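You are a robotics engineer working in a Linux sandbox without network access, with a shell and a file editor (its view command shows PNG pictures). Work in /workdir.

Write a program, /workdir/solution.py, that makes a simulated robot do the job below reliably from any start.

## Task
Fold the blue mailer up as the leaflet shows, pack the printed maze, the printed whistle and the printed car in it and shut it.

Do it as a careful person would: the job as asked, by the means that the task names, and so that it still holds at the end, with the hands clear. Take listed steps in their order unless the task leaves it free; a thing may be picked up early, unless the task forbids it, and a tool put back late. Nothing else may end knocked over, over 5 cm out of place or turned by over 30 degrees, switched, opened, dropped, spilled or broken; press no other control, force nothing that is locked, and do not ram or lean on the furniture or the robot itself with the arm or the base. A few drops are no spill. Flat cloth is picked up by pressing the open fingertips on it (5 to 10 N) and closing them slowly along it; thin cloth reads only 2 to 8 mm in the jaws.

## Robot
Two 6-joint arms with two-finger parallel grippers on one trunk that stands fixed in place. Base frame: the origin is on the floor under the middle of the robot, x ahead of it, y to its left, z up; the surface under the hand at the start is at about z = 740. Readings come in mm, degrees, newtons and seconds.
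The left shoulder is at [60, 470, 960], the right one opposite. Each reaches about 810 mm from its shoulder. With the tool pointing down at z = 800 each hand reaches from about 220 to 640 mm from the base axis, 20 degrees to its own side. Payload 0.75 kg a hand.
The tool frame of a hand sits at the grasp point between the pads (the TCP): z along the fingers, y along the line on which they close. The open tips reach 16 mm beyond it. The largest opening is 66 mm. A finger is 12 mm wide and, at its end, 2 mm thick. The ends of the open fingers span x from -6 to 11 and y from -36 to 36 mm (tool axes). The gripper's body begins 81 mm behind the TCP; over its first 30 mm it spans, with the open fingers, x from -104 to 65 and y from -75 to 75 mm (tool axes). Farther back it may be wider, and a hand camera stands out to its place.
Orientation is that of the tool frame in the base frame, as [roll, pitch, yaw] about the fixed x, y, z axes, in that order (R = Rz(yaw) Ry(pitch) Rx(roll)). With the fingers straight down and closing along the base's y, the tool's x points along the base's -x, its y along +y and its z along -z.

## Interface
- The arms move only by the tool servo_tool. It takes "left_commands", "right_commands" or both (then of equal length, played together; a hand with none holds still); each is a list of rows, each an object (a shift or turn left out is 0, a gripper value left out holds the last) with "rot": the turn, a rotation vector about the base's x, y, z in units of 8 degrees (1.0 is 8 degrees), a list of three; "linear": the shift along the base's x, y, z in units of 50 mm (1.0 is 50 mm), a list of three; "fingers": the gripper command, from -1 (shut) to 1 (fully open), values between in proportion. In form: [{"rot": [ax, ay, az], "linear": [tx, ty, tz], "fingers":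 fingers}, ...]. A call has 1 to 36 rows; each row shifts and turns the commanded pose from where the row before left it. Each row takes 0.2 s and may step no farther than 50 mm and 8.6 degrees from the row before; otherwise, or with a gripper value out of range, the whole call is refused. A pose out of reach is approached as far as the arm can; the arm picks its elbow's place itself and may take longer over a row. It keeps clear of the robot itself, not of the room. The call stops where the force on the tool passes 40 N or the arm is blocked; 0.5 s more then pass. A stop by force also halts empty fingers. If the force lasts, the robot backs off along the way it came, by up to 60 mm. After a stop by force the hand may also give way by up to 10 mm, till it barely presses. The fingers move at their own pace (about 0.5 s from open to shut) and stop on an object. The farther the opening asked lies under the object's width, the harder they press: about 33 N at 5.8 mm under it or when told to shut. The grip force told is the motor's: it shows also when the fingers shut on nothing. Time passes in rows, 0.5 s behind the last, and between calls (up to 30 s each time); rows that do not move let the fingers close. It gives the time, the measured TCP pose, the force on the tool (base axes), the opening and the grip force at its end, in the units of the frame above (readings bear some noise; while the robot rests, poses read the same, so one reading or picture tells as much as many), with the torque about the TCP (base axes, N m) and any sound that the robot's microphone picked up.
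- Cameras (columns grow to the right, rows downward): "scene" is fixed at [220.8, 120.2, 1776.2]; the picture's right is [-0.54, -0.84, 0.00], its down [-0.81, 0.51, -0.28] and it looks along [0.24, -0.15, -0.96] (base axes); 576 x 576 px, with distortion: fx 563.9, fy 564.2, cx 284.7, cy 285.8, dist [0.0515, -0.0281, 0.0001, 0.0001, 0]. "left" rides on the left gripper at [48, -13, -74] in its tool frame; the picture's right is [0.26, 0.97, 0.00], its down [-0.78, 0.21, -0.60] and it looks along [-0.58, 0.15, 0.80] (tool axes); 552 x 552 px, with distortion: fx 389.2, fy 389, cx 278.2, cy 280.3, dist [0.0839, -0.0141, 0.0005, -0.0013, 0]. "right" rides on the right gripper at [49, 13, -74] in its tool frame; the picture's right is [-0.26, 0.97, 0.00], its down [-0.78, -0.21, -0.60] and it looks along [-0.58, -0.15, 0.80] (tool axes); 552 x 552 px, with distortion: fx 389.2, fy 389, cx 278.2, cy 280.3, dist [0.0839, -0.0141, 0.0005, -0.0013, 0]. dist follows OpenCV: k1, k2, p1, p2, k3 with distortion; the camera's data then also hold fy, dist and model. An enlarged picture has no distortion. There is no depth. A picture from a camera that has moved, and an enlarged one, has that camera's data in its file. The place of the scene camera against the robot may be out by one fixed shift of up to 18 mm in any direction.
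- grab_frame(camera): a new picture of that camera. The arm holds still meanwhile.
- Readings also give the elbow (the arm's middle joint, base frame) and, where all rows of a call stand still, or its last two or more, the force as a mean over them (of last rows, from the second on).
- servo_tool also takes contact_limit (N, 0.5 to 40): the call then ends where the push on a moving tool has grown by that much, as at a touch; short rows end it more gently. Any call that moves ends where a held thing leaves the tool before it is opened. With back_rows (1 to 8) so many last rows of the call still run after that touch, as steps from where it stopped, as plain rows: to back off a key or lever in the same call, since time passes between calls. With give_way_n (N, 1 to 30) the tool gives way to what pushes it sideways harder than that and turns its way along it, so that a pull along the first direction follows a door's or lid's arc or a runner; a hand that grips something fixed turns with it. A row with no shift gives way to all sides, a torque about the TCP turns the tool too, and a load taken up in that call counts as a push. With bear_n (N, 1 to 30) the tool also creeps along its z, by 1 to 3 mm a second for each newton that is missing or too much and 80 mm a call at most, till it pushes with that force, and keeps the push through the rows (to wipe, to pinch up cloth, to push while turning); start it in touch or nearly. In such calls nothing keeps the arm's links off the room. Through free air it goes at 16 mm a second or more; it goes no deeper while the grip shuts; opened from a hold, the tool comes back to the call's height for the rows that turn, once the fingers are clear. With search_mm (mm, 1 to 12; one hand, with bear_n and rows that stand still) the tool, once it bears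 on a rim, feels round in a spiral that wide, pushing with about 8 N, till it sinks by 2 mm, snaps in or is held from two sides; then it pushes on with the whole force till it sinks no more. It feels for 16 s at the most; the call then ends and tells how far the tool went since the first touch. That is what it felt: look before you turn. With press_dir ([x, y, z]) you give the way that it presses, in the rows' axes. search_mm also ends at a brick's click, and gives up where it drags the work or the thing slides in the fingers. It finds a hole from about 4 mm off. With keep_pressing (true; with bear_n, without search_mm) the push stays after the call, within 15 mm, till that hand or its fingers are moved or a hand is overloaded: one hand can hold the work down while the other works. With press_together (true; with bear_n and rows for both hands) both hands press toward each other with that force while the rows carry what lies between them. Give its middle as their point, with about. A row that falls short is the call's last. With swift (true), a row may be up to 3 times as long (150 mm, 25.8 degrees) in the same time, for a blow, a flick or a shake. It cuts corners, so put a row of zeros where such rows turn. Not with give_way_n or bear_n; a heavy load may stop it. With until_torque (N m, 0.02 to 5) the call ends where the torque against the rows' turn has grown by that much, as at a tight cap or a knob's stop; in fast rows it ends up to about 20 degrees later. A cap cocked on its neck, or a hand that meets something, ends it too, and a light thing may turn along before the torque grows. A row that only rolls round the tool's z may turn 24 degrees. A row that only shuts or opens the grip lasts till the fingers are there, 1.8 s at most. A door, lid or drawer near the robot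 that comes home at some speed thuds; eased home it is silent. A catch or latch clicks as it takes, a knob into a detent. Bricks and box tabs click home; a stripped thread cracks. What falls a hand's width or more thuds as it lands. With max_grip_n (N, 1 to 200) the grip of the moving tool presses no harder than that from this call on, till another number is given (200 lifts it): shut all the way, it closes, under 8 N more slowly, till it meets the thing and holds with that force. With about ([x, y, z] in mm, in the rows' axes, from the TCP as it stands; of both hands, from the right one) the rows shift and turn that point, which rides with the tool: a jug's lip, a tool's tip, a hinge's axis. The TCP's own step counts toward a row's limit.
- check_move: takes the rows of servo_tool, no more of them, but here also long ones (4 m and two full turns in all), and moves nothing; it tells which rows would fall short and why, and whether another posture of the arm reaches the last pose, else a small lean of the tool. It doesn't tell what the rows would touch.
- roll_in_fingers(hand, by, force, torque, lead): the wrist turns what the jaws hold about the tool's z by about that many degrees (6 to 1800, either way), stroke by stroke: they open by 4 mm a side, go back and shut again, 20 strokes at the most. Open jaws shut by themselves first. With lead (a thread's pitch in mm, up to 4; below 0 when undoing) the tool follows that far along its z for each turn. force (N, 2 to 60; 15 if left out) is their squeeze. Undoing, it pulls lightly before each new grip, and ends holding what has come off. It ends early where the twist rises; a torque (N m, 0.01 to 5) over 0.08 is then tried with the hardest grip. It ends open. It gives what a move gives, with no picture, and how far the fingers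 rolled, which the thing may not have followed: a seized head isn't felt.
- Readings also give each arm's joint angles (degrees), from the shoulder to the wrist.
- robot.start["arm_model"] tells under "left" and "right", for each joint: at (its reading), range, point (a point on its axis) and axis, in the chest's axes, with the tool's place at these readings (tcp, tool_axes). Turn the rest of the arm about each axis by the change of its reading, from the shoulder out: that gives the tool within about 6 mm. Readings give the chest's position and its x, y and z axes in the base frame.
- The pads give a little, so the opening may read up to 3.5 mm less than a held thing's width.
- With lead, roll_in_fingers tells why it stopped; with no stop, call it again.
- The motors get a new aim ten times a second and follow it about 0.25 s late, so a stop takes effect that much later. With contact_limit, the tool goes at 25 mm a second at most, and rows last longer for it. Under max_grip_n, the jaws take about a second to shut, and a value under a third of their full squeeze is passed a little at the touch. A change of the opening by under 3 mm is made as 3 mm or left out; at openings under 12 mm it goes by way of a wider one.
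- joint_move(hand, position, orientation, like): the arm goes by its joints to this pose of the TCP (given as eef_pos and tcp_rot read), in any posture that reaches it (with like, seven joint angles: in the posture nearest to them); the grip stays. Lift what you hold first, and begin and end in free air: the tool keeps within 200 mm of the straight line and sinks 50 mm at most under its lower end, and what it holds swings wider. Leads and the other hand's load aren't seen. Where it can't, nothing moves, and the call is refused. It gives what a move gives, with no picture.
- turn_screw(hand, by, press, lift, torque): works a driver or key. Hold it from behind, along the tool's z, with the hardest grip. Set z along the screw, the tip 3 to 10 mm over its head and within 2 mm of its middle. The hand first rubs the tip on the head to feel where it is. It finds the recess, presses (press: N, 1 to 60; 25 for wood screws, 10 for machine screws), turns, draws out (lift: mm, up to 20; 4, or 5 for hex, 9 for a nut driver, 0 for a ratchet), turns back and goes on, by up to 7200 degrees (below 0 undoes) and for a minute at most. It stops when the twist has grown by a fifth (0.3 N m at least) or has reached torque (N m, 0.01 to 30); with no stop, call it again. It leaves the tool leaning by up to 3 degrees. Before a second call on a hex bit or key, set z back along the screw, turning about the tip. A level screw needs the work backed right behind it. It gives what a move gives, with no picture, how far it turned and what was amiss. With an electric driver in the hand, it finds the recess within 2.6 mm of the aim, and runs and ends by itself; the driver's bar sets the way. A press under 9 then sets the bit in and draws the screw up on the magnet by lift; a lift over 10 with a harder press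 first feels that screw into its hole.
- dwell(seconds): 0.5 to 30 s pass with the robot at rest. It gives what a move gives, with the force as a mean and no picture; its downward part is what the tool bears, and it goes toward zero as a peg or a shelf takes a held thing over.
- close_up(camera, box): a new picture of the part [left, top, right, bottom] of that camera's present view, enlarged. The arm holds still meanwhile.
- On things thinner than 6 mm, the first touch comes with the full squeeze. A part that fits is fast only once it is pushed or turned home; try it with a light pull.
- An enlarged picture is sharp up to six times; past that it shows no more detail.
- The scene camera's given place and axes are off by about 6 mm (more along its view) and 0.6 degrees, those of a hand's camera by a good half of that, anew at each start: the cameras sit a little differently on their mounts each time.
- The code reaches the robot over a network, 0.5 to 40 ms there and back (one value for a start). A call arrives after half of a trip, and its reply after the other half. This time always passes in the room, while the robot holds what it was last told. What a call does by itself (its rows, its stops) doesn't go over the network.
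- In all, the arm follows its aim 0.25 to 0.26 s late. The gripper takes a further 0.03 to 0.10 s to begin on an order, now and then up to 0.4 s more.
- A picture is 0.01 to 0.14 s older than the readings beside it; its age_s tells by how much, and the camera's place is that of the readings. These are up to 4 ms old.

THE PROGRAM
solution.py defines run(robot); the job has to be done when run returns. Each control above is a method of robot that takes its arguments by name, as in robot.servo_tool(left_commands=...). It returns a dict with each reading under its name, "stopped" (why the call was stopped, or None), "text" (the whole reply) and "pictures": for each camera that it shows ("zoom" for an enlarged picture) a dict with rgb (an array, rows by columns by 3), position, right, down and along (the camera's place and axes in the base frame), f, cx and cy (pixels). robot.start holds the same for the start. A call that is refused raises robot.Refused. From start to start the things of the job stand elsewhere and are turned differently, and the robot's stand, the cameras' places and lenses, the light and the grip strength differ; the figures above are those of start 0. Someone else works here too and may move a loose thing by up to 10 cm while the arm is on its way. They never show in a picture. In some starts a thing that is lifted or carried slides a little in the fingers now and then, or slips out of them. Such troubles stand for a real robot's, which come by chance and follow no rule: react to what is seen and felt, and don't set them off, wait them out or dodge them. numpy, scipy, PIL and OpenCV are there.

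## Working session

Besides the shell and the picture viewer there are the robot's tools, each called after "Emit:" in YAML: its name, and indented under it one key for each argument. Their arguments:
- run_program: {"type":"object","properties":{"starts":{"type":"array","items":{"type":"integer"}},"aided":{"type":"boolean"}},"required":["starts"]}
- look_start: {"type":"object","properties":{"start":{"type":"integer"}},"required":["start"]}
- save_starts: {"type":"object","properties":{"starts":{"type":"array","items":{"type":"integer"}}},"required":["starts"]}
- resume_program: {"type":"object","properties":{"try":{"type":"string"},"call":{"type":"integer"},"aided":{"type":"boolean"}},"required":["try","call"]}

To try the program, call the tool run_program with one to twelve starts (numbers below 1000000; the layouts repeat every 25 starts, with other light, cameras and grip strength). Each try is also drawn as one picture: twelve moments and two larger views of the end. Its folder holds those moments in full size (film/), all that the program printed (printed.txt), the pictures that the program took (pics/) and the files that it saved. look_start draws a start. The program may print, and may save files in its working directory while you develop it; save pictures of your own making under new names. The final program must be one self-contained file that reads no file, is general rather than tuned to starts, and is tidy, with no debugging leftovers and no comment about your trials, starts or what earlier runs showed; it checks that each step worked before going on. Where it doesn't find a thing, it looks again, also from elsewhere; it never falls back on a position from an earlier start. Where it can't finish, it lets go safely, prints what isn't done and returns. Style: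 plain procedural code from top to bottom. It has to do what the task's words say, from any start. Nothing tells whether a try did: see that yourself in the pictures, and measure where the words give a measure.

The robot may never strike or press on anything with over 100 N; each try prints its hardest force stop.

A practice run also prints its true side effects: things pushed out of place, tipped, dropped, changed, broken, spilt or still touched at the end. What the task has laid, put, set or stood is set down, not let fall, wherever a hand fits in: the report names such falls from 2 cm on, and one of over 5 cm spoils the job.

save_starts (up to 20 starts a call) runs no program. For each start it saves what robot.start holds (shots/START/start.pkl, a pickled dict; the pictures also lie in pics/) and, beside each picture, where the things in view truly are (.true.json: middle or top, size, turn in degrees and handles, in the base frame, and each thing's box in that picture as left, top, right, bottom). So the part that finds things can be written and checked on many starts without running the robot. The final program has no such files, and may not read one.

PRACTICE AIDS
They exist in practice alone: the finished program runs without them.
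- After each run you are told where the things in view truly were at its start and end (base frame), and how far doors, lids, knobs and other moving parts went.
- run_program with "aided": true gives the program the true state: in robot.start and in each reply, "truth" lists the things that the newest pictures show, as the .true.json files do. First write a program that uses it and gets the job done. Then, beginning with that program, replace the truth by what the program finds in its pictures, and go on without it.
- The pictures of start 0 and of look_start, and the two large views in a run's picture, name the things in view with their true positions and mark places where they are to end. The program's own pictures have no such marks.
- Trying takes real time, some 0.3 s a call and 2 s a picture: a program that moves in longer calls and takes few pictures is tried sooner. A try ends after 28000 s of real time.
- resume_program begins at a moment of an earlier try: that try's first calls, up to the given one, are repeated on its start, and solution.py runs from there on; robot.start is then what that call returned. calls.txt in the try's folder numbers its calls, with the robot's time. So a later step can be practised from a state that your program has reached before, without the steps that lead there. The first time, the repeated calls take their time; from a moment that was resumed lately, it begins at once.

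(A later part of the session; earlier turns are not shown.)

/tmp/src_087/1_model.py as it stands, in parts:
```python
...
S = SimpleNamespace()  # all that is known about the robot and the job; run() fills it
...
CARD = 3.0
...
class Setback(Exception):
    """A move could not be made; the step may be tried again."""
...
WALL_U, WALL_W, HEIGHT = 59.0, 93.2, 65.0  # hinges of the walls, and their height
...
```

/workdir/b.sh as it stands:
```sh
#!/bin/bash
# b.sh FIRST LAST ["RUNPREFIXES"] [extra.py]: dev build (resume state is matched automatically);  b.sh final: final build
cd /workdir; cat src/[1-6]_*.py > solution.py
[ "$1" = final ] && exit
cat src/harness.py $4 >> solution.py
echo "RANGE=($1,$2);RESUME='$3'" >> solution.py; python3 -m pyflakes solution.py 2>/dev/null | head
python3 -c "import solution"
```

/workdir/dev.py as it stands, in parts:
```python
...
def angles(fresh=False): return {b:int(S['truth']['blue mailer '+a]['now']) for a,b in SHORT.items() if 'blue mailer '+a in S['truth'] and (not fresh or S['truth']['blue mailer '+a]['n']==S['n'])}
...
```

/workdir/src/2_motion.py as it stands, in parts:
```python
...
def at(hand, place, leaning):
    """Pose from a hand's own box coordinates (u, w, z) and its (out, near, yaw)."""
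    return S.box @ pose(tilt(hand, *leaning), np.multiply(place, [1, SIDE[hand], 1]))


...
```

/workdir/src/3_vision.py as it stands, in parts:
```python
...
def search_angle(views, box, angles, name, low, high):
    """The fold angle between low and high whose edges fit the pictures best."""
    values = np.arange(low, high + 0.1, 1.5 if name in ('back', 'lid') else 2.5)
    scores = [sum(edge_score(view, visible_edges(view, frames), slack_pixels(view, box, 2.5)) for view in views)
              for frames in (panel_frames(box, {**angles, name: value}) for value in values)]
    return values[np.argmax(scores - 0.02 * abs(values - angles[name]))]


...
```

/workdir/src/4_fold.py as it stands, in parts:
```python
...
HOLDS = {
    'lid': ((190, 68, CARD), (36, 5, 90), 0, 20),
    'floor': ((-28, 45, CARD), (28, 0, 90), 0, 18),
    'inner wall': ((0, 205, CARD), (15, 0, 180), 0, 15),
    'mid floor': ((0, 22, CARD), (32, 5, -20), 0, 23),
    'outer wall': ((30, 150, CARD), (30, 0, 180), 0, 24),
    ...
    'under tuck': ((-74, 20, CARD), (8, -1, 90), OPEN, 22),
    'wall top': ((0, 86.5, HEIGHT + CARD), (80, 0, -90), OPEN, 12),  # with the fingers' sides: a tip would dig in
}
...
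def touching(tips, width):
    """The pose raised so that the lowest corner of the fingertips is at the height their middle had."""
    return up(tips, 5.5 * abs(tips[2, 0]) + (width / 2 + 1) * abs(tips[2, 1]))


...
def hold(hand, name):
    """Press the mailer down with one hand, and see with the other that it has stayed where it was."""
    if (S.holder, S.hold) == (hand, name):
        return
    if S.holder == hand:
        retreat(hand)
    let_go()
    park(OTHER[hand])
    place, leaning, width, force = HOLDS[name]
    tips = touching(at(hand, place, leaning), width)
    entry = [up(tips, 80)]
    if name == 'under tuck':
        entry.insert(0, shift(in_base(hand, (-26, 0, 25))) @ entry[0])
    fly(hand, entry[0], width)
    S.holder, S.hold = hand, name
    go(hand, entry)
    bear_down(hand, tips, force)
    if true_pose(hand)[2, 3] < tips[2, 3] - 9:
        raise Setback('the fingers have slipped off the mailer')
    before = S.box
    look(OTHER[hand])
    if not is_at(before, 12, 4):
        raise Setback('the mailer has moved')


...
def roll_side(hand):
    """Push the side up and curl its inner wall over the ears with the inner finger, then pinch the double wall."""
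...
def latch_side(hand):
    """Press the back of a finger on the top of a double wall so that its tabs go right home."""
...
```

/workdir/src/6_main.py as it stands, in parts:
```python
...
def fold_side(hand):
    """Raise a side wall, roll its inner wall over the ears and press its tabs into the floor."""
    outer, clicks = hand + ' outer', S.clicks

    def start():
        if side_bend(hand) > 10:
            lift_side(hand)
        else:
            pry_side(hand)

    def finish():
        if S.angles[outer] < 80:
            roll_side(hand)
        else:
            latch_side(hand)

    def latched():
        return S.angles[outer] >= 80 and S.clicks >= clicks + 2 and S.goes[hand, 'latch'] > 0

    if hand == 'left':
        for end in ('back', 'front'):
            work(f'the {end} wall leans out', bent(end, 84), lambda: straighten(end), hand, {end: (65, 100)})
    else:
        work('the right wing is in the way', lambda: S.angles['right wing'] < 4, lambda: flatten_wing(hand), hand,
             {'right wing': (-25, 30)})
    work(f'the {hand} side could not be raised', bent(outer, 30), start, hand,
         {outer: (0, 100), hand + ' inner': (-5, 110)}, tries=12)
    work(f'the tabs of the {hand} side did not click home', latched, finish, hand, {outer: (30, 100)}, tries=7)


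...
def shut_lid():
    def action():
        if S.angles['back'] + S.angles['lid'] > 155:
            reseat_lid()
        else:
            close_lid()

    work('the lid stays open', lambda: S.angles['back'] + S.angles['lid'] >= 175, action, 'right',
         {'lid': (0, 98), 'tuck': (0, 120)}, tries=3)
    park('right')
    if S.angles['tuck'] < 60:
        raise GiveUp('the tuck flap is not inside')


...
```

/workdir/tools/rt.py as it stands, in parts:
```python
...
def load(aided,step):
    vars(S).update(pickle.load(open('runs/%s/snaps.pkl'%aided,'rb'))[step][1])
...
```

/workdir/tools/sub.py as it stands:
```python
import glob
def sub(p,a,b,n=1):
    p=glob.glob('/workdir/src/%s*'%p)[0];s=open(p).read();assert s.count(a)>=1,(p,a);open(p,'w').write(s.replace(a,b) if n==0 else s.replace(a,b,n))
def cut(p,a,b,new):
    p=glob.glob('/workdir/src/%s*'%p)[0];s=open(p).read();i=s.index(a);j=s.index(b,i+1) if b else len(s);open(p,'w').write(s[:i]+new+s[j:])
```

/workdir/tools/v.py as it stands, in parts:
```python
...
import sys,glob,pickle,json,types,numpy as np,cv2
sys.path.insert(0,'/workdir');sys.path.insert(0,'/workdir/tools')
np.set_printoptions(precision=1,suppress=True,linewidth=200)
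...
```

```bash
cd /workdir; python3 - <<'E'
import sys;sys.path.insert(0,'/workdir/tools')
from sub import *
sub('3',"values = np.arange(low, high + 0.1, 1.5 if name in ('back', 'lid') else 2.5)","values = np.arange(low, high + 0.1, 1.25)")
sub('3',"scores - 0.02 * abs(values - angles[name])","scores - 0.07 * abs(values - angles[name])")
sub('6',"{outer: (0, 100), hand + ' inner': (-5, 110)}","{outer: (0, 70), hand + ' inner': (-5, 110)}")
sub('6',"        if S.angles[outer] < 80:\n            roll_side(hand)\n        else:\n            latch_side(hand)","        if rolled():\n            latch_side(hand)\n        else:\n            roll_side(hand)")
sub('6',"    def finish():\n","    def rolled():\n        return S.angles[outer] >= 80 and S.angles[hand + ' top'] > 30\n\n    def finish():\n")
sub('6',"return S.angles[outer] >= 80 and S.clicks >= clicks + 2","return rolled() and S.clicks >= clicks + 2")
sub('6',"{'lid': (0, 98), 'tuck': (0, 120)}","{'lid': (0, 93), 'tuck': (0, 120)}")
sub('4',"'wall top': ((0, 86.5, HEIGHT + CARD)","'wall top': ((-12, 89, HEIGHT + CARD)")
sub('4',"    tips = touching(at(hand, place, leaning), width)\n    entry","    tips = touching(at(hand, place - 5 * min(S.goes[name, 'slipped'], 1) * V, leaning), width)\n    entry")
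sub('4',"        raise Setback('the fingers have slipped off the mailer')","        S.goes[name, 'slipped'] += 1\n        raise Setback('the fingers have slipped off the mailer')")
E
grep -n "slipped" src/*.py; cat tools/lid.py
```

```text
src/4_fold.py:68:    tips = touching(at(hand, place - 5 * min(S.goes[name, 'slipped'], 1) * V, leaning), width)
src/4_fold.py:77:        S.goes[name, 'slipped'] += 1
src/4_fold.py:78:        raise Setback('the fingers have slipped off the mailer')
import sys,pickle,glob;sys.path.insert(0,'/workdir')
import numpy as np
np.set_printoptions(precision=1,suppress=True,linewidth=200)
from numpy.linalg import inv
for d in sorted(glob.glob('/workdir/runs/%s*'%sys.argv[1])):
    L=pickle.load(open(d+'/log.pkl','rb'))
    k=[i for i,l in enumerate(L) if l['by']=='close_lid'][0]
    b=[l for l in L[:k] if l['by']=='bear'][-1];B=b['B']
    seq=[l for l in L[k:] if l['by'] in('close_lid','press_lid')][:6]
    print(d[-7:],'goal',(inv(B)@b['goal']['left'])[:3,3],'tip',(inv(B)@b['true']['left'])[:3,3],'end',(inv(seq[-1]['B'])@seq[-1]['true']['left'])[:3,3],'wingL',[round(l['A']['left wing']) for l in seq[:4]],'lid',[round(l['A']['lid']) for l in seq[1:]],'topL',round(seq[0]['A']['left top']),round(seq[-1]['A']['left top']),round(L[-1]['A']['left top']),'held %.1f'%(seq[3]['true']['right'][2,3]-seq[3]['goal']['right'][2,3]))
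```

```bash
cd /workdir; ./b.sh 0 13; tail -c 200 solution.py
```

```text
xc()[-900:]);print('crash')
    finally:
        pickle.dump(H.snaps,open('snaps.pkl','wb'));pickle.dump(H.log,open('log.pkl','wb'));pickle.dump(H.views,open('views.pkl','wb'))
RANGE=(0,13);RESUME=''
```

Emit:
run_program:
  starts: [12561,40,26,37,35,44]
  aided: true

```text
start 12561: the program ran to its end; ended at 1597 s after 663 calls; force stops 0; side effects: none; picture: runs/095_start12561/film.png
truly, at the start (base frame, mm): blue mailer middle [308.0, -83.0, 741.0], turned -84.0 degrees; printed maze middle [320.0, 250.0, 748.0], turned 166.0 degrees; blue mailer inside top [312.0, -82.0, 743.0], turned -84.0 degrees; printed whistle middle [442.0, 162.0, 748.0], turned -54.0 degrees; printed car middle [444.0, 268.0, 749.0], turned -166.0 degrees; blue mailer front wall middle [217.0, -92.0, 741.0], turned to 0.0 degrees (shut 90.0, open 0.0); blue mailer left outer wall middle [295.0, 43.0, 741.0], turned to -0.0 degrees (shut 90.0, open 0.0); blue mailer left front ear middle [207.0, 24.0, 741.0], turned to -0.0 degrees (shut 90.0, open 0.0); blue mailer back wall middle [399.0, -73.0, 741.0], turned to -0.0 degrees (shut 90.0, open 0.0); blue mailer left wall top middle [292.0, 78.0, 741.0], turned to 0.0 degrees (shut 90.0, open 0.0); blue mailer left back ear middle [386.0, 42.0, 741.0], turned to 0.0 degrees (shut 90.0, open 0.0); blue mailer right outer wall middle [320.0, -208.0, 741.0], turned to -0.0 degrees (shut 90.0, open 0.0); blue mailer right front ear middle [230.0, -207.0, 741.0], turned to -0.0 degrees (shut 90.0, open 0.0); blue mailer left inner wall middle [288.0, 114.0, 741.0], turned to 0.0 degrees (shut 90.0, open 0.0); blue mailer right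 back ear middle [409.0, -189.0, 741.0], turned to 0.0 degrees (shut 90.0, open 0.0); blue mailer right wall top middle [324.0, -244.0, 741.0], turned to 0.0 degrees (shut 90.0, open 0.0)
truly, at the end (base frame, mm): blue mailer middle [391.0, -18.0, 741.0], turned -90.0 degrees; printed maze middle [406.0, -17.0, 751.0], turned 179.0 degrees; blue mailer inside top [395.0, -18.0, 743.0], turned -90.0 degrees; printed whistle middle [413.0, 33.0, 751.0], turned -16.0 degrees; printed car middle [406.0, -73.0, 752.0], turned 180.0 degrees; transfer tape middle [235.0, 280.0, 750.0], turned -99.0 degrees; blue mailer right wall top middle [391.0, -109.0, 806.0], turned to 91.3 degrees (shut 90.0, open 0.0); blue mailer right outer wall middle [391.0, -112.0, 774.0], turned to 89.6 degrees (shut 90.0, open 0.0); blue mailer right inner wall middle [391.0, -105.0, 774.0], turned to 88.1 degrees (shut 90.0, open 0.0); blue mailer right lid wing middle [392.0, -96.0, 780.0], turned to 99.6 degrees (shut 90.0, open 0.0); blue mailer left wall top middle [391.0, 72.0, 806.0], turned to 90.8 degrees (shut 90.0, open 0.0); blue mailer left outer wall middle [391.0, 75.0, 774.0], turned to 89.6 degrees (shut 90.0, open 0.0); blue mailer left inner wall middle [391.0, 68.0, 774.0], turned to 88.6 degrees (shut 90.0, open 0.0); blue mailer left lid wing middle [392.0, 61.0, 780.0], turned to 95.3 degrees (shut 90.0, open 0.0); blue mailer lid middle [391.0, -18.0, 804.0], turned to 91.3 degrees (shut 90.0, open 0.0); tape tray middle [655.0, 280.0, 754.0], turned 168.0 degrees
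truly, parts that move: blue mailer front wall turns from 90 (shut) to 0 (open) degrees: 0 at the start, 0 to 148.3 on the way, 89.3 at the end; blue mailer left outer wall turns from 90 (shut) to 0 (open) degrees: -0 at the start, -0.1 to 90.4 on the way, 89.6 at the end; blue mailer left front ear turns from 90 (shut) to 0 (open) degrees: -0 at the start, -27.8 to 155.9 on the way, 89.6 at the end; blue mailer back wall turns from 90 (shut) to 0 (open) degrees: -0 at the start, -0.1 to 139.5 on the way, 91 at the end; blue mailer left wall top turns from 90 (shut) to 0 (open) degrees: 0 at the start, -0.4 to 99 on the way, 90.8 at the end; blue mailer left back ear turns from 90 (shut) to 0 (open) degrees: 0 at the start, -24.3 to 151.3 on the way, 89.6 at the end; blue mailer right outer wall turns from 90 (shut) to 0 (open) degrees: -0 at the start, -0.1 to 90.4 on the way, 89.6 at the end; blue mailer right front ear turns from 90 (shut) to 0 (open) degrees: -0 at the start, -27.8 to 151.2 on the way, 89.5 at the end
ok

start 40: the program ran to its end; ended at 1499 s after 639 calls; force stops 0; side effects: none; picture: runs/095_start40/film.png
truly, at the start (base frame, mm): blue mailer middle [304.0, -137.0, 741.0], turned -89.0 degrees; printed maze middle [382.0, 263.0, 748.0], turned -157.0 degrees; blue mailer inside top [308.0, -137.0, 743.0], turned -89.0 degrees; printed whistle middle [569.0, 77.0, 748.0], turned -37.0 degrees; printed car middle [356.0, 168.0, 749.0], turned -134.0 degrees; blue mailer back wall middle [395.0, -136.0, 741.0], turned to -0.0 degrees (shut 90.0, open 0.0); transfer tape middle [235.0, 280.0, 750.0], turned -99.0 degrees; blue mailer left inner wall middle [301.0, 60.0, 741.0], turned to 0.0 degrees (shut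 90.0, open 0.0); blue mailer front wall middle [213.0, -139.0, 741.0], turned to 0.0 degrees (shut 90.0, open 0.0); blue mailer right outer wall middle [306.0, -263.0, 741.0], turned to -0.0 degrees (shut 90.0, open 0.0); blue mailer right back ear middle [396.0, -252.0, 741.0], turned to 0.0 degrees (shut 90.0, open 0.0); blue mailer left outer wall middle [302.0, -11.0, 741.0], turned to -0.0 degrees (shut 90.0, open 0.0); blue mailer left wall top middle [301.0, 25.0, 741.0], turned to 0.0 degrees (shut 90.0, open 0.0); blue mailer left back ear middle [392.0, -20.0, 741.0], turned to 0.0 degrees (shut 90.0, open 0.0); blue mailer right wall top middle [306.0, -299.0, 741.0], turned to 0.0 degrees (shut 90.0, open 0.0); blue mailer right front ear middle [216.0, -255.0, 741.0], turned to -0.0 degrees (shut 90.0, open 0.0)
truly, at the end (base frame, mm): blue mailer middle [392.0, -18.0, 741.0], turned -91.0 degrees; printed maze middle [406.0, -15.0, 751.0], turned 178.0 degrees; blue mailer inside top [396.0, -18.0, 743.0], turned -91.0 degrees; printed whistle middle [413.0, 35.0, 751.0], turned -19.0 degrees; printed car middle [408.0, -71.0, 752.0], turned 179.0 degrees; transfer tape middle [235.0, 280.0, 750.0], turned -99.0 degrees; blue mailer right wall top middle [390.0, -108.0, 806.0], turned to 93.2 degrees (shut 90.0, open 0.0); blue mailer right outer wall middle [390.0, -111.0, 774.0], turned to 89.6 degrees (shut 90.0, open 0.0); blue mailer right inner wall middle [390.0, -104.0, 774.0], turned to 86.2 degrees (shut 90.0, open 0.0); blue mailer right lid wing middle [391.0, -96.0, 780.0], turned to 98.6 degrees (shut 90.0, open 0.0); blue mailer left wall top middle [394.0, 72.0, 807.0], turned to 86.5 degrees (shut 90.0, open 0.0); blue mailer left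 outer wall middle [394.0, 76.0, 774.0], turned to 89.6 degrees (shut 90.0, open 0.0); blue mailer left front ear middle [361.0, 73.0, 773.0], turned to 89.5 degrees (shut 90.0, open 0.0); blue mailer left inner wall middle [394.0, 68.0, 775.0], turned to 92.8 degrees (shut 90.0, open 0.0); blue mailer left lid wing middle [394.0, 60.0, 780.0], turned to 98.9 degrees (shut 90.0, open 0.0); blue mailer lid middle [392.0, -18.0, 804.0], turned to 91.3 degrees (shut 90.0, open 0.0)
truly, parts that move: blue mailer back wall turns from 90 (shut) to 0 (open) degrees: -0 at the start, -0.1 to 139.5 on the way, 91 at the end; blue mailer left inner wall turns from 90 (shut) to 0 (open) degrees: 0 at the start, 0 to 108.3 on the way, 92.8 at the end; blue mailer front wall turns from 90 (shut) to 0 (open) degrees: 0 at the start, 0 to 148.5 on the way, 89.4 at the end; blue mailer right outer wall turns from 90 (shut) to 0 (open) degrees: -0 at the start, -0.1 to 90.4 on the way, 89.6 at the end; blue mailer right back ear turns from 90 (shut) to 0 (open) degrees: 0 at the start, -21.7 to 153.6 on the way, 89.5 at the end; blue mailer left outer wall turns from 90 (shut) to 0 (open) degrees: -0 at the start, -0.2 to 90.4 on the way, 89.6 at the end; blue mailer left wall top turns from 90 (shut) to 0 (open) degrees: 0 at the start, -0.4 to 99.2 on the way, 86.5 at the end; blue mailer left back ear turns from 90 (shut) to 0 (open) degrees: 0 at the start, -21.7 to 153.7 on the way, 90 at the end
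ok

start 26: the program ran to its end; ended at 1573 s after 674 calls; force stops 0; side effects: none; picture: runs/095_start26/film.png
truly, at the start (base frame, mm): blue mailer middle [338.0, -37.0, 741.0], turned -126.0 degrees; printed maze middle [400.0, 268.0, 748.0], turned 179.0 degrees; blue mailer inside top [342.0, -39.0, 743.0], turned -126.0 degrees; printed whistle middle [596.0, 57.0, 748.0], turned -87.0 degrees; printed car middle [578.0, 177.0, 749.0], turned -169.0 degrees; transfer tape middle [285.0, 230.0, 750.0], turned -99.0 degrees; blue mailer back wall middle [413.0, -90.0, 741.0], turned to -0.0 degrees (shut 90.0, open 0.0); blue mailer right outer wall middle [265.0, -139.0, 741.0], turned to -0.0 degrees (shut 90.0, open 0.0); blue mailer right back ear middle [344.0, -184.0, 741.0], turned to 0.0 degrees (shut 90.0, open 0.0); blue mailer front wall middle [264.0, 16.0, 741.0], turned to 0.0 degrees (shut 90.0, open 0.0); blue mailer left inner wall middle [453.0, 124.0, 741.0], turned to 0.0 degrees (shut 90.0, open 0.0); blue mailer right wall top middle [244.0, -168.0, 741.0], turned to 0.0 degrees (shut 90.0, open 0.0); blue mailer left front ear middle [332.0, 110.0, 741.0], turned to -0.0 degrees (shut 90.0, open 0.0); blue mailer right front ear middle [197.0, -79.0, 741.0], turned to -0.0 degrees (shut 90.0, open 0.0); blue mailer lid middle [486.0, -142.0, 741.0], turned to -0.0 degrees (shut 90.0, open 0.0); blue mailer left wall top middle [432.0, 95.0, 741.0], turned to 0.0 degrees (shut 90.0, open 0.0)
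truly, at the end (base frame, mm): blue mailer middle [392.0, -14.0, 741.0], turned -92.0 degrees; printed maze middle [409.0, -12.0, 751.0], turned 178.0 degrees; blue mailer inside top [396.0, -14.0, 743.0], turned -92.0 degrees; printed whistle middle [404.0, 46.0, 751.0], turned 160.0 degrees; printed car middle [410.0, -67.0, 752.0], turned -178.0 degrees; transfer tape middle [285.0, 230.0, 750.0], turned -99.0 degrees; blue mailer right wall top middle [389.0, -104.0, 806.0], turned to 91.1 degrees (shut 90.0, open 0.0); blue mailer right outer wall middle [389.0, -108.0, 774.0], turned to 89.6 degrees (shut 90.0, open 0.0); blue mailer right inner wall middle [389.0, -101.0, 774.0], turned to 88.2 degrees (shut 90.0, open 0.0); blue mailer right lid wing middle [391.0, -93.0, 780.0], turned to 97.8 degrees (shut 90.0, open 0.0); blue mailer left wall top middle [395.0, 76.0, 806.0], turned to 93.8 degrees (shut 90.0, open 0.0); blue mailer left outer wall middle [395.0, 79.0, 774.0], turned to 89.6 degrees (shut 90.0, open 0.0); blue mailer left front ear middle [362.0, 77.0, 773.0], turned to 89.5 degrees (shut 90.0, open 0.0); blue mailer left inner wall middle [395.0, 72.0, 774.0], turned to 85.5 degrees (shut 90.0, open 0.0); blue mailer left lid wing middle [396.0, 65.0, 780.0], turned to 97.0 degrees (shut 90.0, open 0.0); blue mailer lid middle [393.0, -14.0, 804.0], turned to 91.5 degrees (shut 90.0, open 0.0)
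truly, parts that move: blue mailer back wall turns from 90 (shut) to 0 (open) degrees: -0 at the start, -0.1 to 139.8 on the way, 90.8 at the end; blue mailer right outer wall turns from 90 (shut) to 0 (open) degrees: -0 at the start, -0.1 to 90.4 on the way, 89.6 at the end; blue mailer right back ear turns from 90 (shut) to 0 (open) degrees: 0 at the start, -25.2 to 154 on the way, 89.5 at the end; blue mailer front wall turns from 90 (shut) to 0 (open) degrees: 0 at the start, 0 to 148.5 on the way, 89.4 at the end; blue mailer left inner wall turns from 90 (shut) to 0 (open) degrees: 0 at the start, 0 to 109.6 on the way, 85.5 at the end; blue mailer right wall top turns from 90 (shut) to 0 (open) degrees: 0 at the start, 0 to 99.5 on the way, 91.1 at the end; blue mailer left front ear turns from 90 (shut) to 0 (open) degrees: -0 at the start, -28.2 to 155.4 on the way, 89.5 at the end; blue mailer right front ear turns from 90 (shut) to 0 (open) degrees: -0 at the start, -28.2 to 151.9 on the way, 89.5 at the end
ok

start 37: the program ran to its end; ended at 1581 s after 651 calls; force stops 0; side effects: none; picture: runs/095_start37/film.png
truly, at the start (base frame, mm): blue mailer middle [303.0, -90.0, 741.0], turned -52.0 degrees; printed maze middle [410.0, 249.0, 748.0], turned -173.0 degrees; blue mailer inside top [306.0, -88.0, 743.0], turned -52.0 degrees; printed whistle middle [606.0, 104.0, 748.0], turned -78.0 degrees; printed car middle [505.0, 206.0, 749.0], turned 166.0 degrees; blue mailer back wall middle [375.0, -33.0, 741.0], turned to -0.0 degrees (shut 90.0, open 0.0); blue mailer right outer wall middle [381.0, -189.0, 741.0], turned to -0.0 degrees (shut 90.0, open 0.0); blue mailer right back ear middle [446.0, -125.0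, 741.0], turned to 0.0 degrees (shut 90.0, open 0.0); blue mailer front wall middle [231.0, -147.0, 741.0], turned to 0.0 degrees (shut 90.0, open 0.0); blue mailer left back ear middle [301.0, 57.0, 741.0], turned to 0.0 degrees (shut 90.0, open 0.0); blue mailer left outer wall middle [225.0, 9.0, 741.0], turned to -0.0 degrees (shut 90.0, open 0.0); blue mailer lid middle [445.0, 22.0, 741.0], turned to -0.0 degrees (shut 90.0, open 0.0); blue mailer right wall top middle [403.0, -217.0, 741.0], turned to 0.0 degrees (shut 90.0, open 0.0); blue mailer right front ear middle [304.0, -237.0, 741.0], turned to -0.0 degrees (shut 90.0, open 0.0); transfer tape middle [285.0, 230.0, 750.0], turned -99.0 degrees; blue mailer right lid wing middle [511.0, -60.0, 741.0], turned to 0.0 degrees (shut 90.0, open 0.0)
truly, at the end (base frame, mm): blue mailer middle [390.0, -23.0, 741.0], turned -91.0 degrees; printed maze middle [402.0, -21.0, 751.0], turned 179.0 degrees; blue mailer inside top [394.0, -23.0, 743.0], turned -91.0 degrees; printed whistle middle [408.0, 27.0, 751.0], turned -20.0 degrees; printed car middle [401.0, -76.0, 752.0], turned 179.0 degrees; transfer tape middle [285.0, 230.0, 750.0], turned -99.0 degrees; blue mailer right wall top middle [388.0, -113.0, 806.0], turned to 91.1 degrees (shut 90.0, open 0.0); blue mailer right outer wall middle [388.0, -116.0, 774.0], turned to 89.6 degrees (shut 90.0, open 0.0); blue mailer right inner wall middle [388.0, -109.0, 774.0], turned to 88.3 degrees (shut 90.0, open 0.0); blue mailer right lid wing middle [389.0, -103.0, 780.0], turned to 94.3 degrees (shut 90.0, open 0.0); blue mailer left wall top middle [391.0, 67.0, 806.0], turned to 93.9 degrees (shut 90.0, open 0.0); blue mailer left outer wall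 middle [391.0, 71.0, 774.0], turned to 89.6 degrees (shut 90.0, open 0.0); blue mailer left front ear middle [358.0, 68.0, 773.0], turned to 89.5 degrees (shut 90.0, open 0.0); blue mailer left inner wall middle [391.0, 64.0, 774.0], turned to 85.5 degrees (shut 90.0, open 0.0); blue mailer left lid wing middle [391.0, 58.0, 780.0], turned to 93.2 degrees (shut 90.0, open 0.0); blue mailer lid middle [390.0, -23.0, 804.0], turned to 91.2 degrees (shut 90.0, open 0.0)
truly, parts that move: blue mailer back wall turns from 90 (shut) to 0 (open) degrees: -0 at the start, -0.1 to 140.2 on the way, 91.1 at the end; blue mailer right outer wall turns from 90 (shut) to 0 (open) degrees: -0 at the start, -0.1 to 90.4 on the way, 89.6 at the end; blue mailer right back ear turns from 90 (shut) to 0 (open) degrees: 0 at the start, -27.8 to 150.5 on the way, 89.5 at the end; blue mailer front wall turns from 90 (shut) to 0 (open) degrees: 0 at the start, 0 to 149.4 on the way, 89.2 at the end; blue mailer left back ear turns from 90 (shut) to 0 (open) degrees: 0 at the start, -27.8 to 153.5 on the way, 89.5 at the end; blue mailer left outer wall turns from 90 (shut) to 0 (open) degrees: -0 at the start, -0.2 to 90.4 on the way, 89.6 at the end; blue mailer lid turns from 90 (shut) to 0 (open) degrees: -0 at the start, -3.5 to 91.2 on the way, 91.2 at the end; blue mailer right wall top turns from 90 (shut) to 0 (open) degrees: 0 at the start, 0 to 99.5 on the way, 91.1 at the end
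ok

start 35: the program ran to its end; ended at 1597 s after 671 calls; force stops 0; side effects: none; picture: runs/095_start35/film.png
truly, at the start (base frame, mm): blue mailer middle [342.0, -88.0, 741.0], turned -102.0 degrees; printed maze middle [323.0, 220.0, 748.0], turned 169.0 degrees; blue mailer inside top [346.0, -89.0, 743.0], turned -102.0 degrees; printed whistle middle [500.0, 135.0, 748.0], turned -52.0 degrees; printed car middle [460.0, 279.0, 749.0], turned -128.0 degrees; blue mailer back wall middle [432.0, -107.0, 741.0], turned to -0.0 degrees (shut 90.0, open 0.0); blue mailer front wall middle [253.0, -69.0, 741.0], turned to 0.0 degrees (shut 90.0, open 0.0); blue mailer left outer wall middle [369.0, 35.0, 741.0], turned to -0.0 degrees (shut 90.0, open 0.0); transfer tape middle [285.0, 330.0, 750.0], turned -99.0 degrees; blue mailer left back ear middle [455.0, 7.0, 741.0], turned to 0.0 degrees (shut 90.0, open 0.0); blue mailer left front ear middle [278.0, 45.0, 741.0], turned to -0.0 degrees (shut 90.0, open 0.0); blue mailer left wall top middle [376.0, 71.0, 741.0], turned to 0.0 degrees (shut 90.0, open 0.0); blue mailer right outer wall middle [316.0, -211.0, 741.0], turned to -0.0 degrees (shut 90.0, open 0.0); blue mailer right back ear middle [406.0, -220.0, 741.0], turned to 0.0 degrees (shut 90.0, open 0.0); blue mailer right front ear middle [230.0, -183.0, 741.0], turned to -0.0 degrees (shut 90.0, open 0.0); blue mailer left inner wall middle [383.0, 105.0, 741.0], turned to 0.0 degrees (shut 90.0, open 0.0)
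truly, at the end (base frame, mm): blue mailer middle [399.0, -18.0, 741.0], turned -90.0 degrees; printed maze middle [414.0, -15.0, 751.0], turned 178.0 degrees; blue mailer inside top [403.0, -18.0, 743.0], turned -90.0 degrees; printed whistle middle [420.0, 33.0, 751.0], turned -14.0 degrees; printed car middle [414.0, -70.0, 752.0], turned -179.0 degrees; transfer tape middle [285.0, 330.0, 750.0], turned -99.0 degrees; blue mailer right wall top middle [398.0, -108.0, 806.0], turned to 92.7 degrees (shut 90.0, open 0.0); blue mailer right outer wall middle [398.0, -111.0, 774.0], turned to 89.6 degrees (shut 90.0, open 0.0); blue mailer right inner wall middle [398.0, -104.0, 774.0], turned to 86.7 degrees (shut 90.0, open 0.0); blue mailer right lid wing middle [399.0, -98.0, 780.0], turned to 95.5 degrees (shut 90.0, open 0.0); blue mailer left wall top middle [400.0, 72.0, 807.0], turned to 90.3 degrees (shut 90.0, open 0.0); blue mailer left outer wall middle [400.0, 76.0, 774.0], turned to 89.6 degrees (shut 90.0, open 0.0); blue mailer left front ear middle [366.0, 72.0, 773.0], turned to 89.5 degrees (shut 90.0, open 0.0); blue mailer left inner wall middle [400.0, 68.0, 774.0], turned to 89.1 degrees (shut 90.0, open 0.0); blue mailer left lid wing middle [400.0, 61.0, 780.0], turned to 96.7 degrees (shut 90.0, open 0.0); blue mailer lid middle [399.0, -18.0, 804.0], turned to 91.2 degrees (shut 90.0, open 0.0)
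truly, parts that move: blue mailer back wall turns from 90 (shut) to 0 (open) degrees: -0 at the start, -0.1 to 139.9 on the way, 91.1 at the end; blue mailer front wall turns from 90 (shut) to 0 (open) degrees: 0 at the start, 0 to 149.2 on the way, 89.2 at the end; blue mailer left outer wall turns from 90 (shut) to 0 (open) degrees: -0 at the start, -0.2 to 90.4 on the way, 89.6 at the end; blue mailer left back ear turns from 90 (shut) to 0 (open) degrees: 0 at the start, -26.7 to 148.4 on the way, 89.6 at the end; blue mailer left front ear turns from 90 (shut) to 0 (open) degrees: -0 at the start, -31.6 to 151.2 on the way, 89.5 at the end; blue mailer left wall top turns from 90 (shut) to 0 (open) degrees: 0 at the start, -0.3 to 99.6 on the way, 90.3 at the end; blue mailer right outer wall turns from 90 (shut) to 0 (open) degrees: -0 at the start, -0.1 to 90.4 on the way, 89.6 at the end; blue mailer right back ear turns from 90 (shut) to 0 (open) degrees: 0 at the start, -26.7 to 149.9 on the way, 89.5 at the end
ok

start 44: the program ran to its end; ended at 1620 s after 677 calls; force stops 0; side effects: none; picture: runs/095_start44/film.png
truly, at the start (base frame, mm): blue mailer middle [338.0, -55.0, 741.0], turned -121.0 degrees; printed maze middle [452.0, 262.0, 748.0], turned 177.0 degrees; blue mailer inside top [341.0, -57.0, 743.0], turned -121.0 degrees; printed whistle middle [570.0, 56.0, 748.0], turned -108.0 degrees; printed car middle [566.0, 221.0, 749.0], turned 163.0 degrees; blue mailer back wall middle [417.0, -102.0, 741.0], turned to -0.0 degrees (shut 90.0, open 0.0); blue mailer right outer wall middle [274.0, -164.0, 741.0], turned to -0.0 degrees (shut 90.0, open 0.0); blue mailer right back ear middle [356.0,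 -201.0, 741.0], turned to 0.0 degrees (shut 90.0, open 0.0); blue mailer front wall middle [259.0, -9.0, 741.0], turned to 0.0 degrees (shut 90.0, open 0.0); blue mailer right wall top middle [255.0, -195.0, 741.0], turned to 0.0 degrees (shut 90.0, open 0.0); transfer tape middle [285.0, 230.0, 750.0], turned -99.0 degrees; blue mailer right front ear middle [201.0, -110.0, 741.0], turned to -0.0 degrees (shut 90.0, open 0.0); blue mailer left outer wall middle [402.0, 53.0, 741.0], turned to -0.0 degrees (shut 90.0, open 0.0); blue mailer left back ear middle [474.0, -1.0, 741.0], turned to 0.0 degrees (shut 90.0, open 0.0); blue mailer left front ear middle [319.0, 90.0, 741.0], turned to -0.0 degrees (shut 90.0, open 0.0); blue mailer lid middle [494.0, -148.0, 741.0], turned to -0.0 degrees (shut 90.0, open 0.0)
truly, at the end (base frame, mm): blue mailer middle [391.0, -11.0, 741.0], turned -90.0 degrees; printed maze middle [405.0, -8.0, 751.0], turned 179.0 degrees; blue mailer inside top [395.0, -11.0, 743.0], turned -90.0 degrees; printed whistle middle [407.0, 43.0, 751.0], turned -20.0 degrees; printed car middle [405.0, -64.0, 752.0], turned -179.0 degrees; transfer tape middle [285.0, 230.0, 750.0], turned -99.0 degrees; blue mailer right wall top middle [391.0, -101.0, 806.0], turned to 92.3 degrees (shut 90.0, open 0.0); blue mailer right outer wall middle [391.0, -104.0, 774.0], turned to 89.6 degrees (shut 90.0, open 0.0); blue mailer right inner wall middle [391.0, -97.0, 774.0], turned to 87.1 degrees (shut 90.0, open 0.0); blue mailer right lid wing middle [392.0, -91.0, 780.0], turned to 94.4 degrees (shut 90.0, open 0.0); blue mailer left wall top middle [391.0, 80.0, 806.0], turned to 91.4 degrees (shut 90.0, open 0.0); blue mailer left outer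 wall middle [391.0, 83.0, 774.0], turned to 89.6 degrees (shut 90.0, open 0.0); blue mailer left front ear middle [358.0, 79.0, 773.0], turned to 89.5 degrees (shut 90.0, open 0.0); blue mailer left inner wall middle [391.0, 76.0, 774.0], turned to 87.9 degrees (shut 90.0, open 0.0); blue mailer left lid wing middle [391.0, 70.0, 780.0], turned to 93.9 degrees (shut 90.0, open 0.0); blue mailer lid middle [391.0, -11.0, 804.0], turned to 91.2 degrees (shut 90.0, open 0.0)
truly, parts that move: blue mailer back wall turns from 90 (shut) to 0 (open) degrees: -0 at the start, -0.1 to 92.3 on the way, 91.1 at the end; blue mailer right outer wall turns from 90 (shut) to 0 (open) degrees: -0 at the start, -0 to 90.4 on the way, 89.6 at the end; blue mailer right back ear turns from 90 (shut) to 0 (open) degrees: 0 at the start, -24.1 to 149 on the way, 89.5 at the end; blue mailer front wall turns from 90 (shut) to 0 (open) degrees: 0 at the start, 0 to 149.1 on the way, 89.3 at the end; blue mailer right wall top turns from 90 (shut) to 0 (open) degrees: 0 at the start, 0 to 99.6 on the way, 92.3 at the end; blue mailer right front ear turns from 90 (shut) to 0 (open) degrees: -0 at the start, -30.8 to 153.2 on the way, 89.5 at the end; blue mailer left outer wall turns from 90 (shut) to 0 (open) degrees: -0 at the start, -0.2 to 90.4 on the way, 89.6 at the end; blue mailer left back ear turns from 90 (shut) to 0 (open) degrees: 0 at the start, -24.1 to 151.7 on the way, 89.5 at the end
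ok
```

```bash
cd /workdir; python3 tools/lid.py 095; python3 tools/ev.py 095 | grep -v "slip\|close:" | cut -c1-260
```

```text
rt12561 goal [-9.9 90.4 76.2] tip [-9.3 88.9 76.1] end [-26.8 359.  198.3] wingL [95, 95, 95, 95] lid [71, 90, 91, 91, 91] topL 91 91 91 held -1.7
start26 goal [-9.3 84.8 79.5] tip [-4.9 84.4 79.5] end [-38.  352.5 196.1] wingL [97, 97, 97, 97] lid [72, 91, 91, 92, 92] topL 95 94 94 held -3.3
start35 goal [-15.2  92.6  77.5] tip [-12.6  91.9  77.3] end [-43.  358.8 187.3] wingL [97, 97, 97, 97] lid [72, 77, 90, 91, 91] topL 90 90 90 held -0.5
start37 goal [-6.4 95.9 75.7] tip [-9.9 93.4 75.4] end [-32.6 361.6 195.6] wingL [93, 93, 93, 93] lid [74, 91, 91, 91, 91] topL 95 94 94 held -3.6
start40 goal [-8.6 89.5 75.9] tip [-5.9 90.  75.9] end [-35.6 355.4 197. ] wingL [99, 99, 99, 99] lid [70, 89, 91, 91, 91] topL 86 86 86 held -3.3
start44 goal [-9.9 86.3 75.6] tip [-9.8 86.1 75.5] end [-26.5 352.9 195.3] wingL [96, 94, 94, 94] lid [71, 90, 91, 91, 91] topL 91 91 91 held -4.2
095_start12561 == step 13 call 663 t 1597 real 1004 ['misfit 0.68'] | set_aside whistle x2, recover x1, drag x2, pry_front x2, straighten back x1, straighten front x1, latch_side left x1, flatten_wing right x1, latch_side right x1
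     SETBACK 67 set_aside the whistle is not in the fingers
095_start26 == step 13 call 674 t 1573 real 988 ['misfit 0.60'] | drag x3, straighten back x1, straighten front x1, latch_side left x1, pull x2, flatten_wing right x1, latch_side right x1
095_start35 == step 13 call 671 t 1598 real 1009 ['misfit 0.61'] | set_aside maze x2, recover x1, drag x3, straighten back x1, straighten front x1, latch_side left x1, flatten_wing right x1, latch_side right x1
     SETBACK 82 set_aside the maze is not in the fingers
095_start37 == step 13 call 651 t 1581 real 1023 ['misfit 0.39'] | drag x3, straighten back x1, straighten front x1, latch_side left x1, flatten_wing right x1, latch_side right x1
095_start40 == step 13 call 639 t 1499 real 954 ['misfit 0.55'] | drag x2, straighten back x1, straighten front x1, latch_side left x1, flatten_wing right x1, latch_side right x1
095_start44 == step 13 call 677 t 1620 real 1018 ['misfit 0.32'] | drag x4, straighten back x1, straighten front x1, latch_side left x1, flatten_wing right x1, latch_side right x1
```

```bash
cd /workdir; grep "== step 1[0-3]" runs/095_start37/out.txt; cat > exp/x3.py <<'E'
HOLDS['wall top']=((-12,94,HEIGHT+CARD),)+HOLDS['wall top'][1:]
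E
./b.sh 12 13 "095" exp/x3.py
```

```text
== step 10 call 495 t 1206 real 785
== step 11 call 566 t 1327 real 846
== step 12 call 624 t 1497 real 969
== step 13 call 651 t 1581 real 1023
```

Emit:
resume_program:
  try: "095_start37"
  call: 624
  aided: true

```text
start 37: the program ran to its end; ended at 1581 s after 27 calls; force stops 0; side effects: none; picture: runs/096_start37/film.png
truly, at the start (base frame, mm): blue mailer middle [303.0, -90.0, 741.0], turned -52.0 degrees; printed maze middle [410.0, 249.0, 748.0], turned -173.0 degrees; blue mailer inside top [306.0, -88.0, 743.0], turned -52.0 degrees; printed whistle middle [606.0, 104.0, 748.0], turned -78.0 degrees; printed car middle [505.0, 206.0, 749.0], turned 166.0 degrees; blue mailer back wall middle [375.0, -33.0, 741.0], turned to -0.0 degrees (shut 90.0, open 0.0); blue mailer right outer wall middle [381.0, -189.0, 741.0], turned to -0.0 degrees (shut 90.0, open 0.0); blue mailer right back ear middle [446.0, -125.0, 741.0], turned to 0.0 degrees (shut 90.0, open 0.0); blue mailer front wall middle [231.0, -147.0, 741.0], turned to 0.0 degrees (shut 90.0, open 0.0); blue mailer left back ear middle [301.0, 57.0, 741.0], turned to 0.0 degrees (shut 90.0, open 0.0); blue mailer left outer wall middle [225.0, 9.0, 741.0], turned to -0.0 degrees (shut 90.0, open 0.0); blue mailer lid middle [445.0, 22.0, 741.0], turned to -0.0 degrees (shut 90.0, open 0.0); blue mailer right wall top middle [403.0, -217.0, 741.0], turned to 0.0 degrees (shut 90.0, open 0.0); blue mailer right front ear middle [304.0, -237.0, 741.0], turned to -0.0 degrees (shut 90.0, open 0.0); transfer tape middle [285.0, 230.0, 750.0], turned -99.0 degrees; blue mailer right lid wing middle [511.0, -60.0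, 741.0], turned to 0.0 degrees (shut 90.0, open 0.0)
truly, at the end (base frame, mm): blue mailer middle [390.0, -23.0, 741.0], turned -91.0 degrees; printed maze middle [403.0, -21.0, 751.0], turned 179.0 degrees; blue mailer inside top [394.0, -23.0, 743.0], turned -91.0 degrees; printed whistle middle [408.0, 27.0, 751.0], turned -20.0 degrees; printed car middle [401.0, -76.0, 752.0], turned 179.0 degrees; transfer tape middle [285.0, 230.0, 750.0], turned -99.0 degrees; blue mailer right wall top middle [389.0, -113.0, 806.0], turned to 91.1 degrees (shut 90.0, open 0.0); blue mailer right outer wall middle [389.0, -116.0, 774.0], turned to 89.6 degrees (shut 90.0, open 0.0); blue mailer right inner wall middle [389.0, -109.0, 774.0], turned to 88.3 degrees (shut 90.0, open 0.0); blue mailer right lid wing middle [390.0, -103.0, 780.0], turned to 94.3 degrees (shut 90.0, open 0.0); blue mailer left wall top middle [391.0, 67.0, 806.0], turned to 91.5 degrees (shut 90.0, open 0.0); blue mailer left outer wall middle [391.0, 71.0, 774.0], turned to 89.6 degrees (shut 90.0, open 0.0); blue mailer left front ear middle [358.0, 68.0, 773.0], turned to 89.5 degrees (shut 90.0, open 0.0); blue mailer left inner wall middle [391.0, 63.0, 774.0], turned to 87.9 degrees (shut 90.0, open 0.0); blue mailer left lid wing middle [392.0, 58.0, 780.0], turned to 93.2 degrees (shut 90.0, open 0.0); blue mailer lid middle [390.0, -23.0, 804.0], turned to 91.2 degrees (shut 90.0, open 0.0)
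truly, parts that move: blue mailer back wall turns from 90 (shut) to 0 (open) degrees: -0 at the start, -0.1 to 140.2 on the way, 91.1 at the end; blue mailer right outer wall turns from 90 (shut) to 0 (open) degrees: -0 at the start, -0.1 to 90.4 on the way, 89.6 at the end; blue mailer right back ear turns from 90 (shut) to 0 (open) degrees: 0 at the start, -27.8 to 150.5 on the way, 89.5 at the end; blue mailer front wall turns from 90 (shut) to 0 (open) degrees: 0 at the start, 0 to 149.4 on the way, 89.3 at the end; blue mailer left back ear turns from 90 (shut) to 0 (open) degrees: 0 at the start, -27.8 to 153.5 on the way, 89.5 at the end; blue mailer left outer wall turns from 90 (shut) to 0 (open) degrees: -0 at the start, -0.2 to 90.4 on the way, 89.6 at the end; blue mailer lid turns from 90 (shut) to 0 (open) degrees: -0 at the start, -3.5 to 91.2 on the way, 91.2 at the end; blue mailer right wall top turns from 90 (shut) to 0 (open) degrees: 0 at the start, 0 to 99.5 on the way, 91.1 at the end
ok
```

```bash
cd /workdir; cut -c1-200 runs/096_start37/out.txt; python3 - <<'E'
import pickle,numpy as np
from numpy.linalg import inv
np.set_printoptions(precision=1,suppress=True)
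for l in pickle.load(open('runs/096_start37/log.pkl','rb'))[:22]:
    if l['by']!='fly' and l['name']!='grab_frame': print(l['n'],l['by'],l['hands'],(inv(l['B'])@l['goal']['left'])[:3,3],(inv(l['B'])@l['true']['left'])[:3,3],np.round(l['read']['left_ft_force']))
E
```

```text
resumed 095_start37 12 mismatch 0.5
== step 12 call 624 t 1497 real 973
624 close_lid
   637 see 0.79 396,-15,-0.0 e6,8,0.7 topL=80(92) innerL=98(88) earBL=92(90) wingL=93 outerR=88 topR=82(91) innerR=98(88) earFR=92(90) wingR=94
    close 640 close_lid r.rail/tuck=-1
   650 see 0.82 397,-15,-0.0 e7,8,0.6 back=92 lid=95(91) tuck=86(88) topL=79(92) innerL=97(88) topR=82(91) innerR=98(88)
== step 13 call 651 t 1581 real 1023
625 retreat ['right'] [-101.8  142.3  161.2] [-106.1  144.   159.4] [ 4. -5. -1.]
628 hold ['left'] [ -6.5 101.  153.4] [ -9.  100.7 151.7] [-4.  4.  4.]
629 bear_down ['left'] [ -6.5 101.   83.4] [-11.2  99.8  81.9] [-5.  2.  5.]
630 bear_down ['left'] [ -6.5 101.   73.4] [-9.5 99.2 74.5] [-5.  2.  6.]
631 bear_down ['left'] [ -6.5 100.8  73.4] [-9.9 99.4 73.9] [-3.  2. 17.]
632 bear ['left'] [ -6.5 100.8  73.9] [-9.4 99.4 74. ] [-1.  1. 14.]
633 bear ['left'] [ -6.5 100.8  73.9] [-9.4 99.3 74. ] [-4.  2. 19.]
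639 close_lid ['right'] [ -6.5 100.8  73.9] [-8.1 99.3 74.1] [-1.  1. 18.]
640 close_lid ['right'] [ -6.2 100.9  73.9] [-7.5 99.4 74. ] [ 2. -0. 18.]
641 press_lid ['right'] [ -6.3 101.   73.9] [-7.6 99.4 74.1] [ 1. -1. 18.]
642 press_lid ['right'] [ -6.3 101.   73.9] [-7.7 99.5 74.1] [ 0.  0. 18.]
643 retreat ['left'] [ -6.7 140.3 130.9] [ -8.  141.5 131.2] [ 5. -4. -7.]
645 press_lid [] [-34.  362.3 190. ] [-31.8 360.  195.3] [ 2. -1. -1.]
646 press_lid ['right'] [-33.9 362.4 190. ] [-31.5 360.  195.6] [ 2. -1. -1.]
```

```bash
cd /workdir; cat > exp/x3.py <<'E'
HOLDS['wall top']=((-12,98,HEIGHT+CARD),)+HOLDS['wall top'][1:]
E
./b.sh 12 13 "095" exp/x3.py
```

```text
(no output)
```

Emit:
resume_program:
  try: "095_start37"
  call: 624
  aided: true

```text
start 37: the program ran to its end; ended at 1586 s after 43 calls; force stops 0; side effects: none; picture: runs/097_start37/film.png
truly, at the start (base frame, mm): blue mailer middle [303.0, -90.0, 741.0], turned -52.0 degrees; printed maze middle [410.0, 249.0, 748.0], turned -173.0 degrees; blue mailer inside top [306.0, -88.0, 743.0], turned -52.0 degrees; printed whistle middle [606.0, 104.0, 748.0], turned -78.0 degrees; printed car middle [505.0, 206.0, 749.0], turned 166.0 degrees; blue mailer back wall middle [375.0, -33.0, 741.0], turned to -0.0 degrees (shut 90.0, open 0.0); blue mailer right outer wall middle [381.0, -189.0, 741.0], turned to -0.0 degrees (shut 90.0, open 0.0); blue mailer right back ear middle [446.0, -125.0, 741.0], turned to 0.0 degrees (shut 90.0, open 0.0); blue mailer front wall middle [231.0, -147.0, 741.0], turned to 0.0 degrees (shut 90.0, open 0.0); blue mailer left back ear middle [301.0, 57.0, 741.0], turned to 0.0 degrees (shut 90.0, open 0.0); blue mailer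 left outer wall middle [225.0, 9.0, 741.0], turned to -0.0 degrees (shut 90.0, open 0.0); blue mailer lid middle [445.0, 22.0, 741.0], turned to -0.0 degrees (shut 90.0, open 0.0); blue mailer right wall top middle [403.0, -217.0, 741.0], turned to 0.0 degrees (shut 90.0, open 0.0); blue mailer right front ear middle [304.0, -237.0, 741.0], turned to -0.0 degrees (shut 90.0, open 0.0); transfer tape middle [285.0, 230.0, 750.0], turned -99.0 degrees; blue mailer right lid wing middle [511.0, -60.0, 741.0], turned to 0.0 degrees (shut 90.0, open 0.0)
truly, at the end (base frame, mm): blue mailer middle [390.0, -24.0, 741.0], turned -91.0 degrees; printed maze middle [403.0, -23.0, 751.0], turned 179.0 degrees; blue mailer inside top [394.0, -24.0, 743.0], turned -91.0 degrees; printed whistle middle [409.0, 25.0, 751.0], turned -20.0 degrees; printed car middle [401.0, -78.0, 752.0], turned 179.0 degrees; blue mailer tuck flap middle [429.0, -25.0, 936.0], turned to 60.3 degrees (shut 90.0, open 0.0); blue mailer right lid wing middle [426.0, -105.0, 865.0], turned to 94.3 degrees (shut 90.0, open 0.0); blue mailer lid middle [452.0, -26.0, 864.0], turned to -1.2 degrees (shut 90.0, open 0.0); blue mailer right wall top middle [389.0, -115.0, 806.0], turned to 91.2 degrees (shut 90.0, open 0.0); blue mailer left lid wing middle [429.0, 56.0, 865.0], turned to 93.2 degrees (shut 90.0, open 0.0); transfer tape middle [285.0, 230.0, 750.0], turned -99.0 degrees; blue mailer right inner wall middle [389.0, -111.0, 774.0], turned to 88.2 degrees (shut 90.0, open 0.0); blue mailer right outer wall middle [389.0, -118.0, 774.0], turned to 89.6 degrees (shut 90.0, open 0.0); blue mailer front wall middle [331.0, -23.0, 774.0], turned to 89.9 degrees (shut 90.0, open 0.0); blue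 mailer back wall middle [450.0, -26.0, 774.0], turned to 89.3 degrees (shut 90.0, open 0.0); blue mailer left wall top middle [392.0, 66.0, 806.0], turned to 91.2 degrees (shut 90.0, open 0.0)
truly, parts that move: blue mailer back wall turns from 90 (shut) to 0 (open) degrees: -0 at the start, -0 to 89.3 on the way, 89.3 at the end; blue mailer right outer wall turns from 90 (shut) to 0 (open) degrees: -0 at the start, -0 to 89.6 on the way, 89.6 at the end; blue mailer right back ear turns from 90 (shut) to 0 (open) degrees: 0 at the start, 0 to 0 on the way, 0 at the end; blue mailer front wall turns from 90 (shut) to 0 (open) degrees: 0 at the start, 0 to 89.9 on the way, 89.9 at the end; blue mailer left back ear turns from 90 (shut) to 0 (open) degrees: 0 at the start, 0 to 89.5 on the way, 89.5 at the end; blue mailer left outer wall turns from 90 (shut) to 0 (open) degrees: -0 at the start, -0 to 89.6 on the way, 89.6 at the end; blue mailer lid turns from 90 (shut) to 0 (open) degrees: -0 at the start, -1.3 to -0 on the way, -1.2 at the end; blue mailer right wall top turns from 90 (shut) to 0 (open) degrees: 0 at the start, 0 to 91.2 on the way, 91.2 at the end
Not done: the lid stays open
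```

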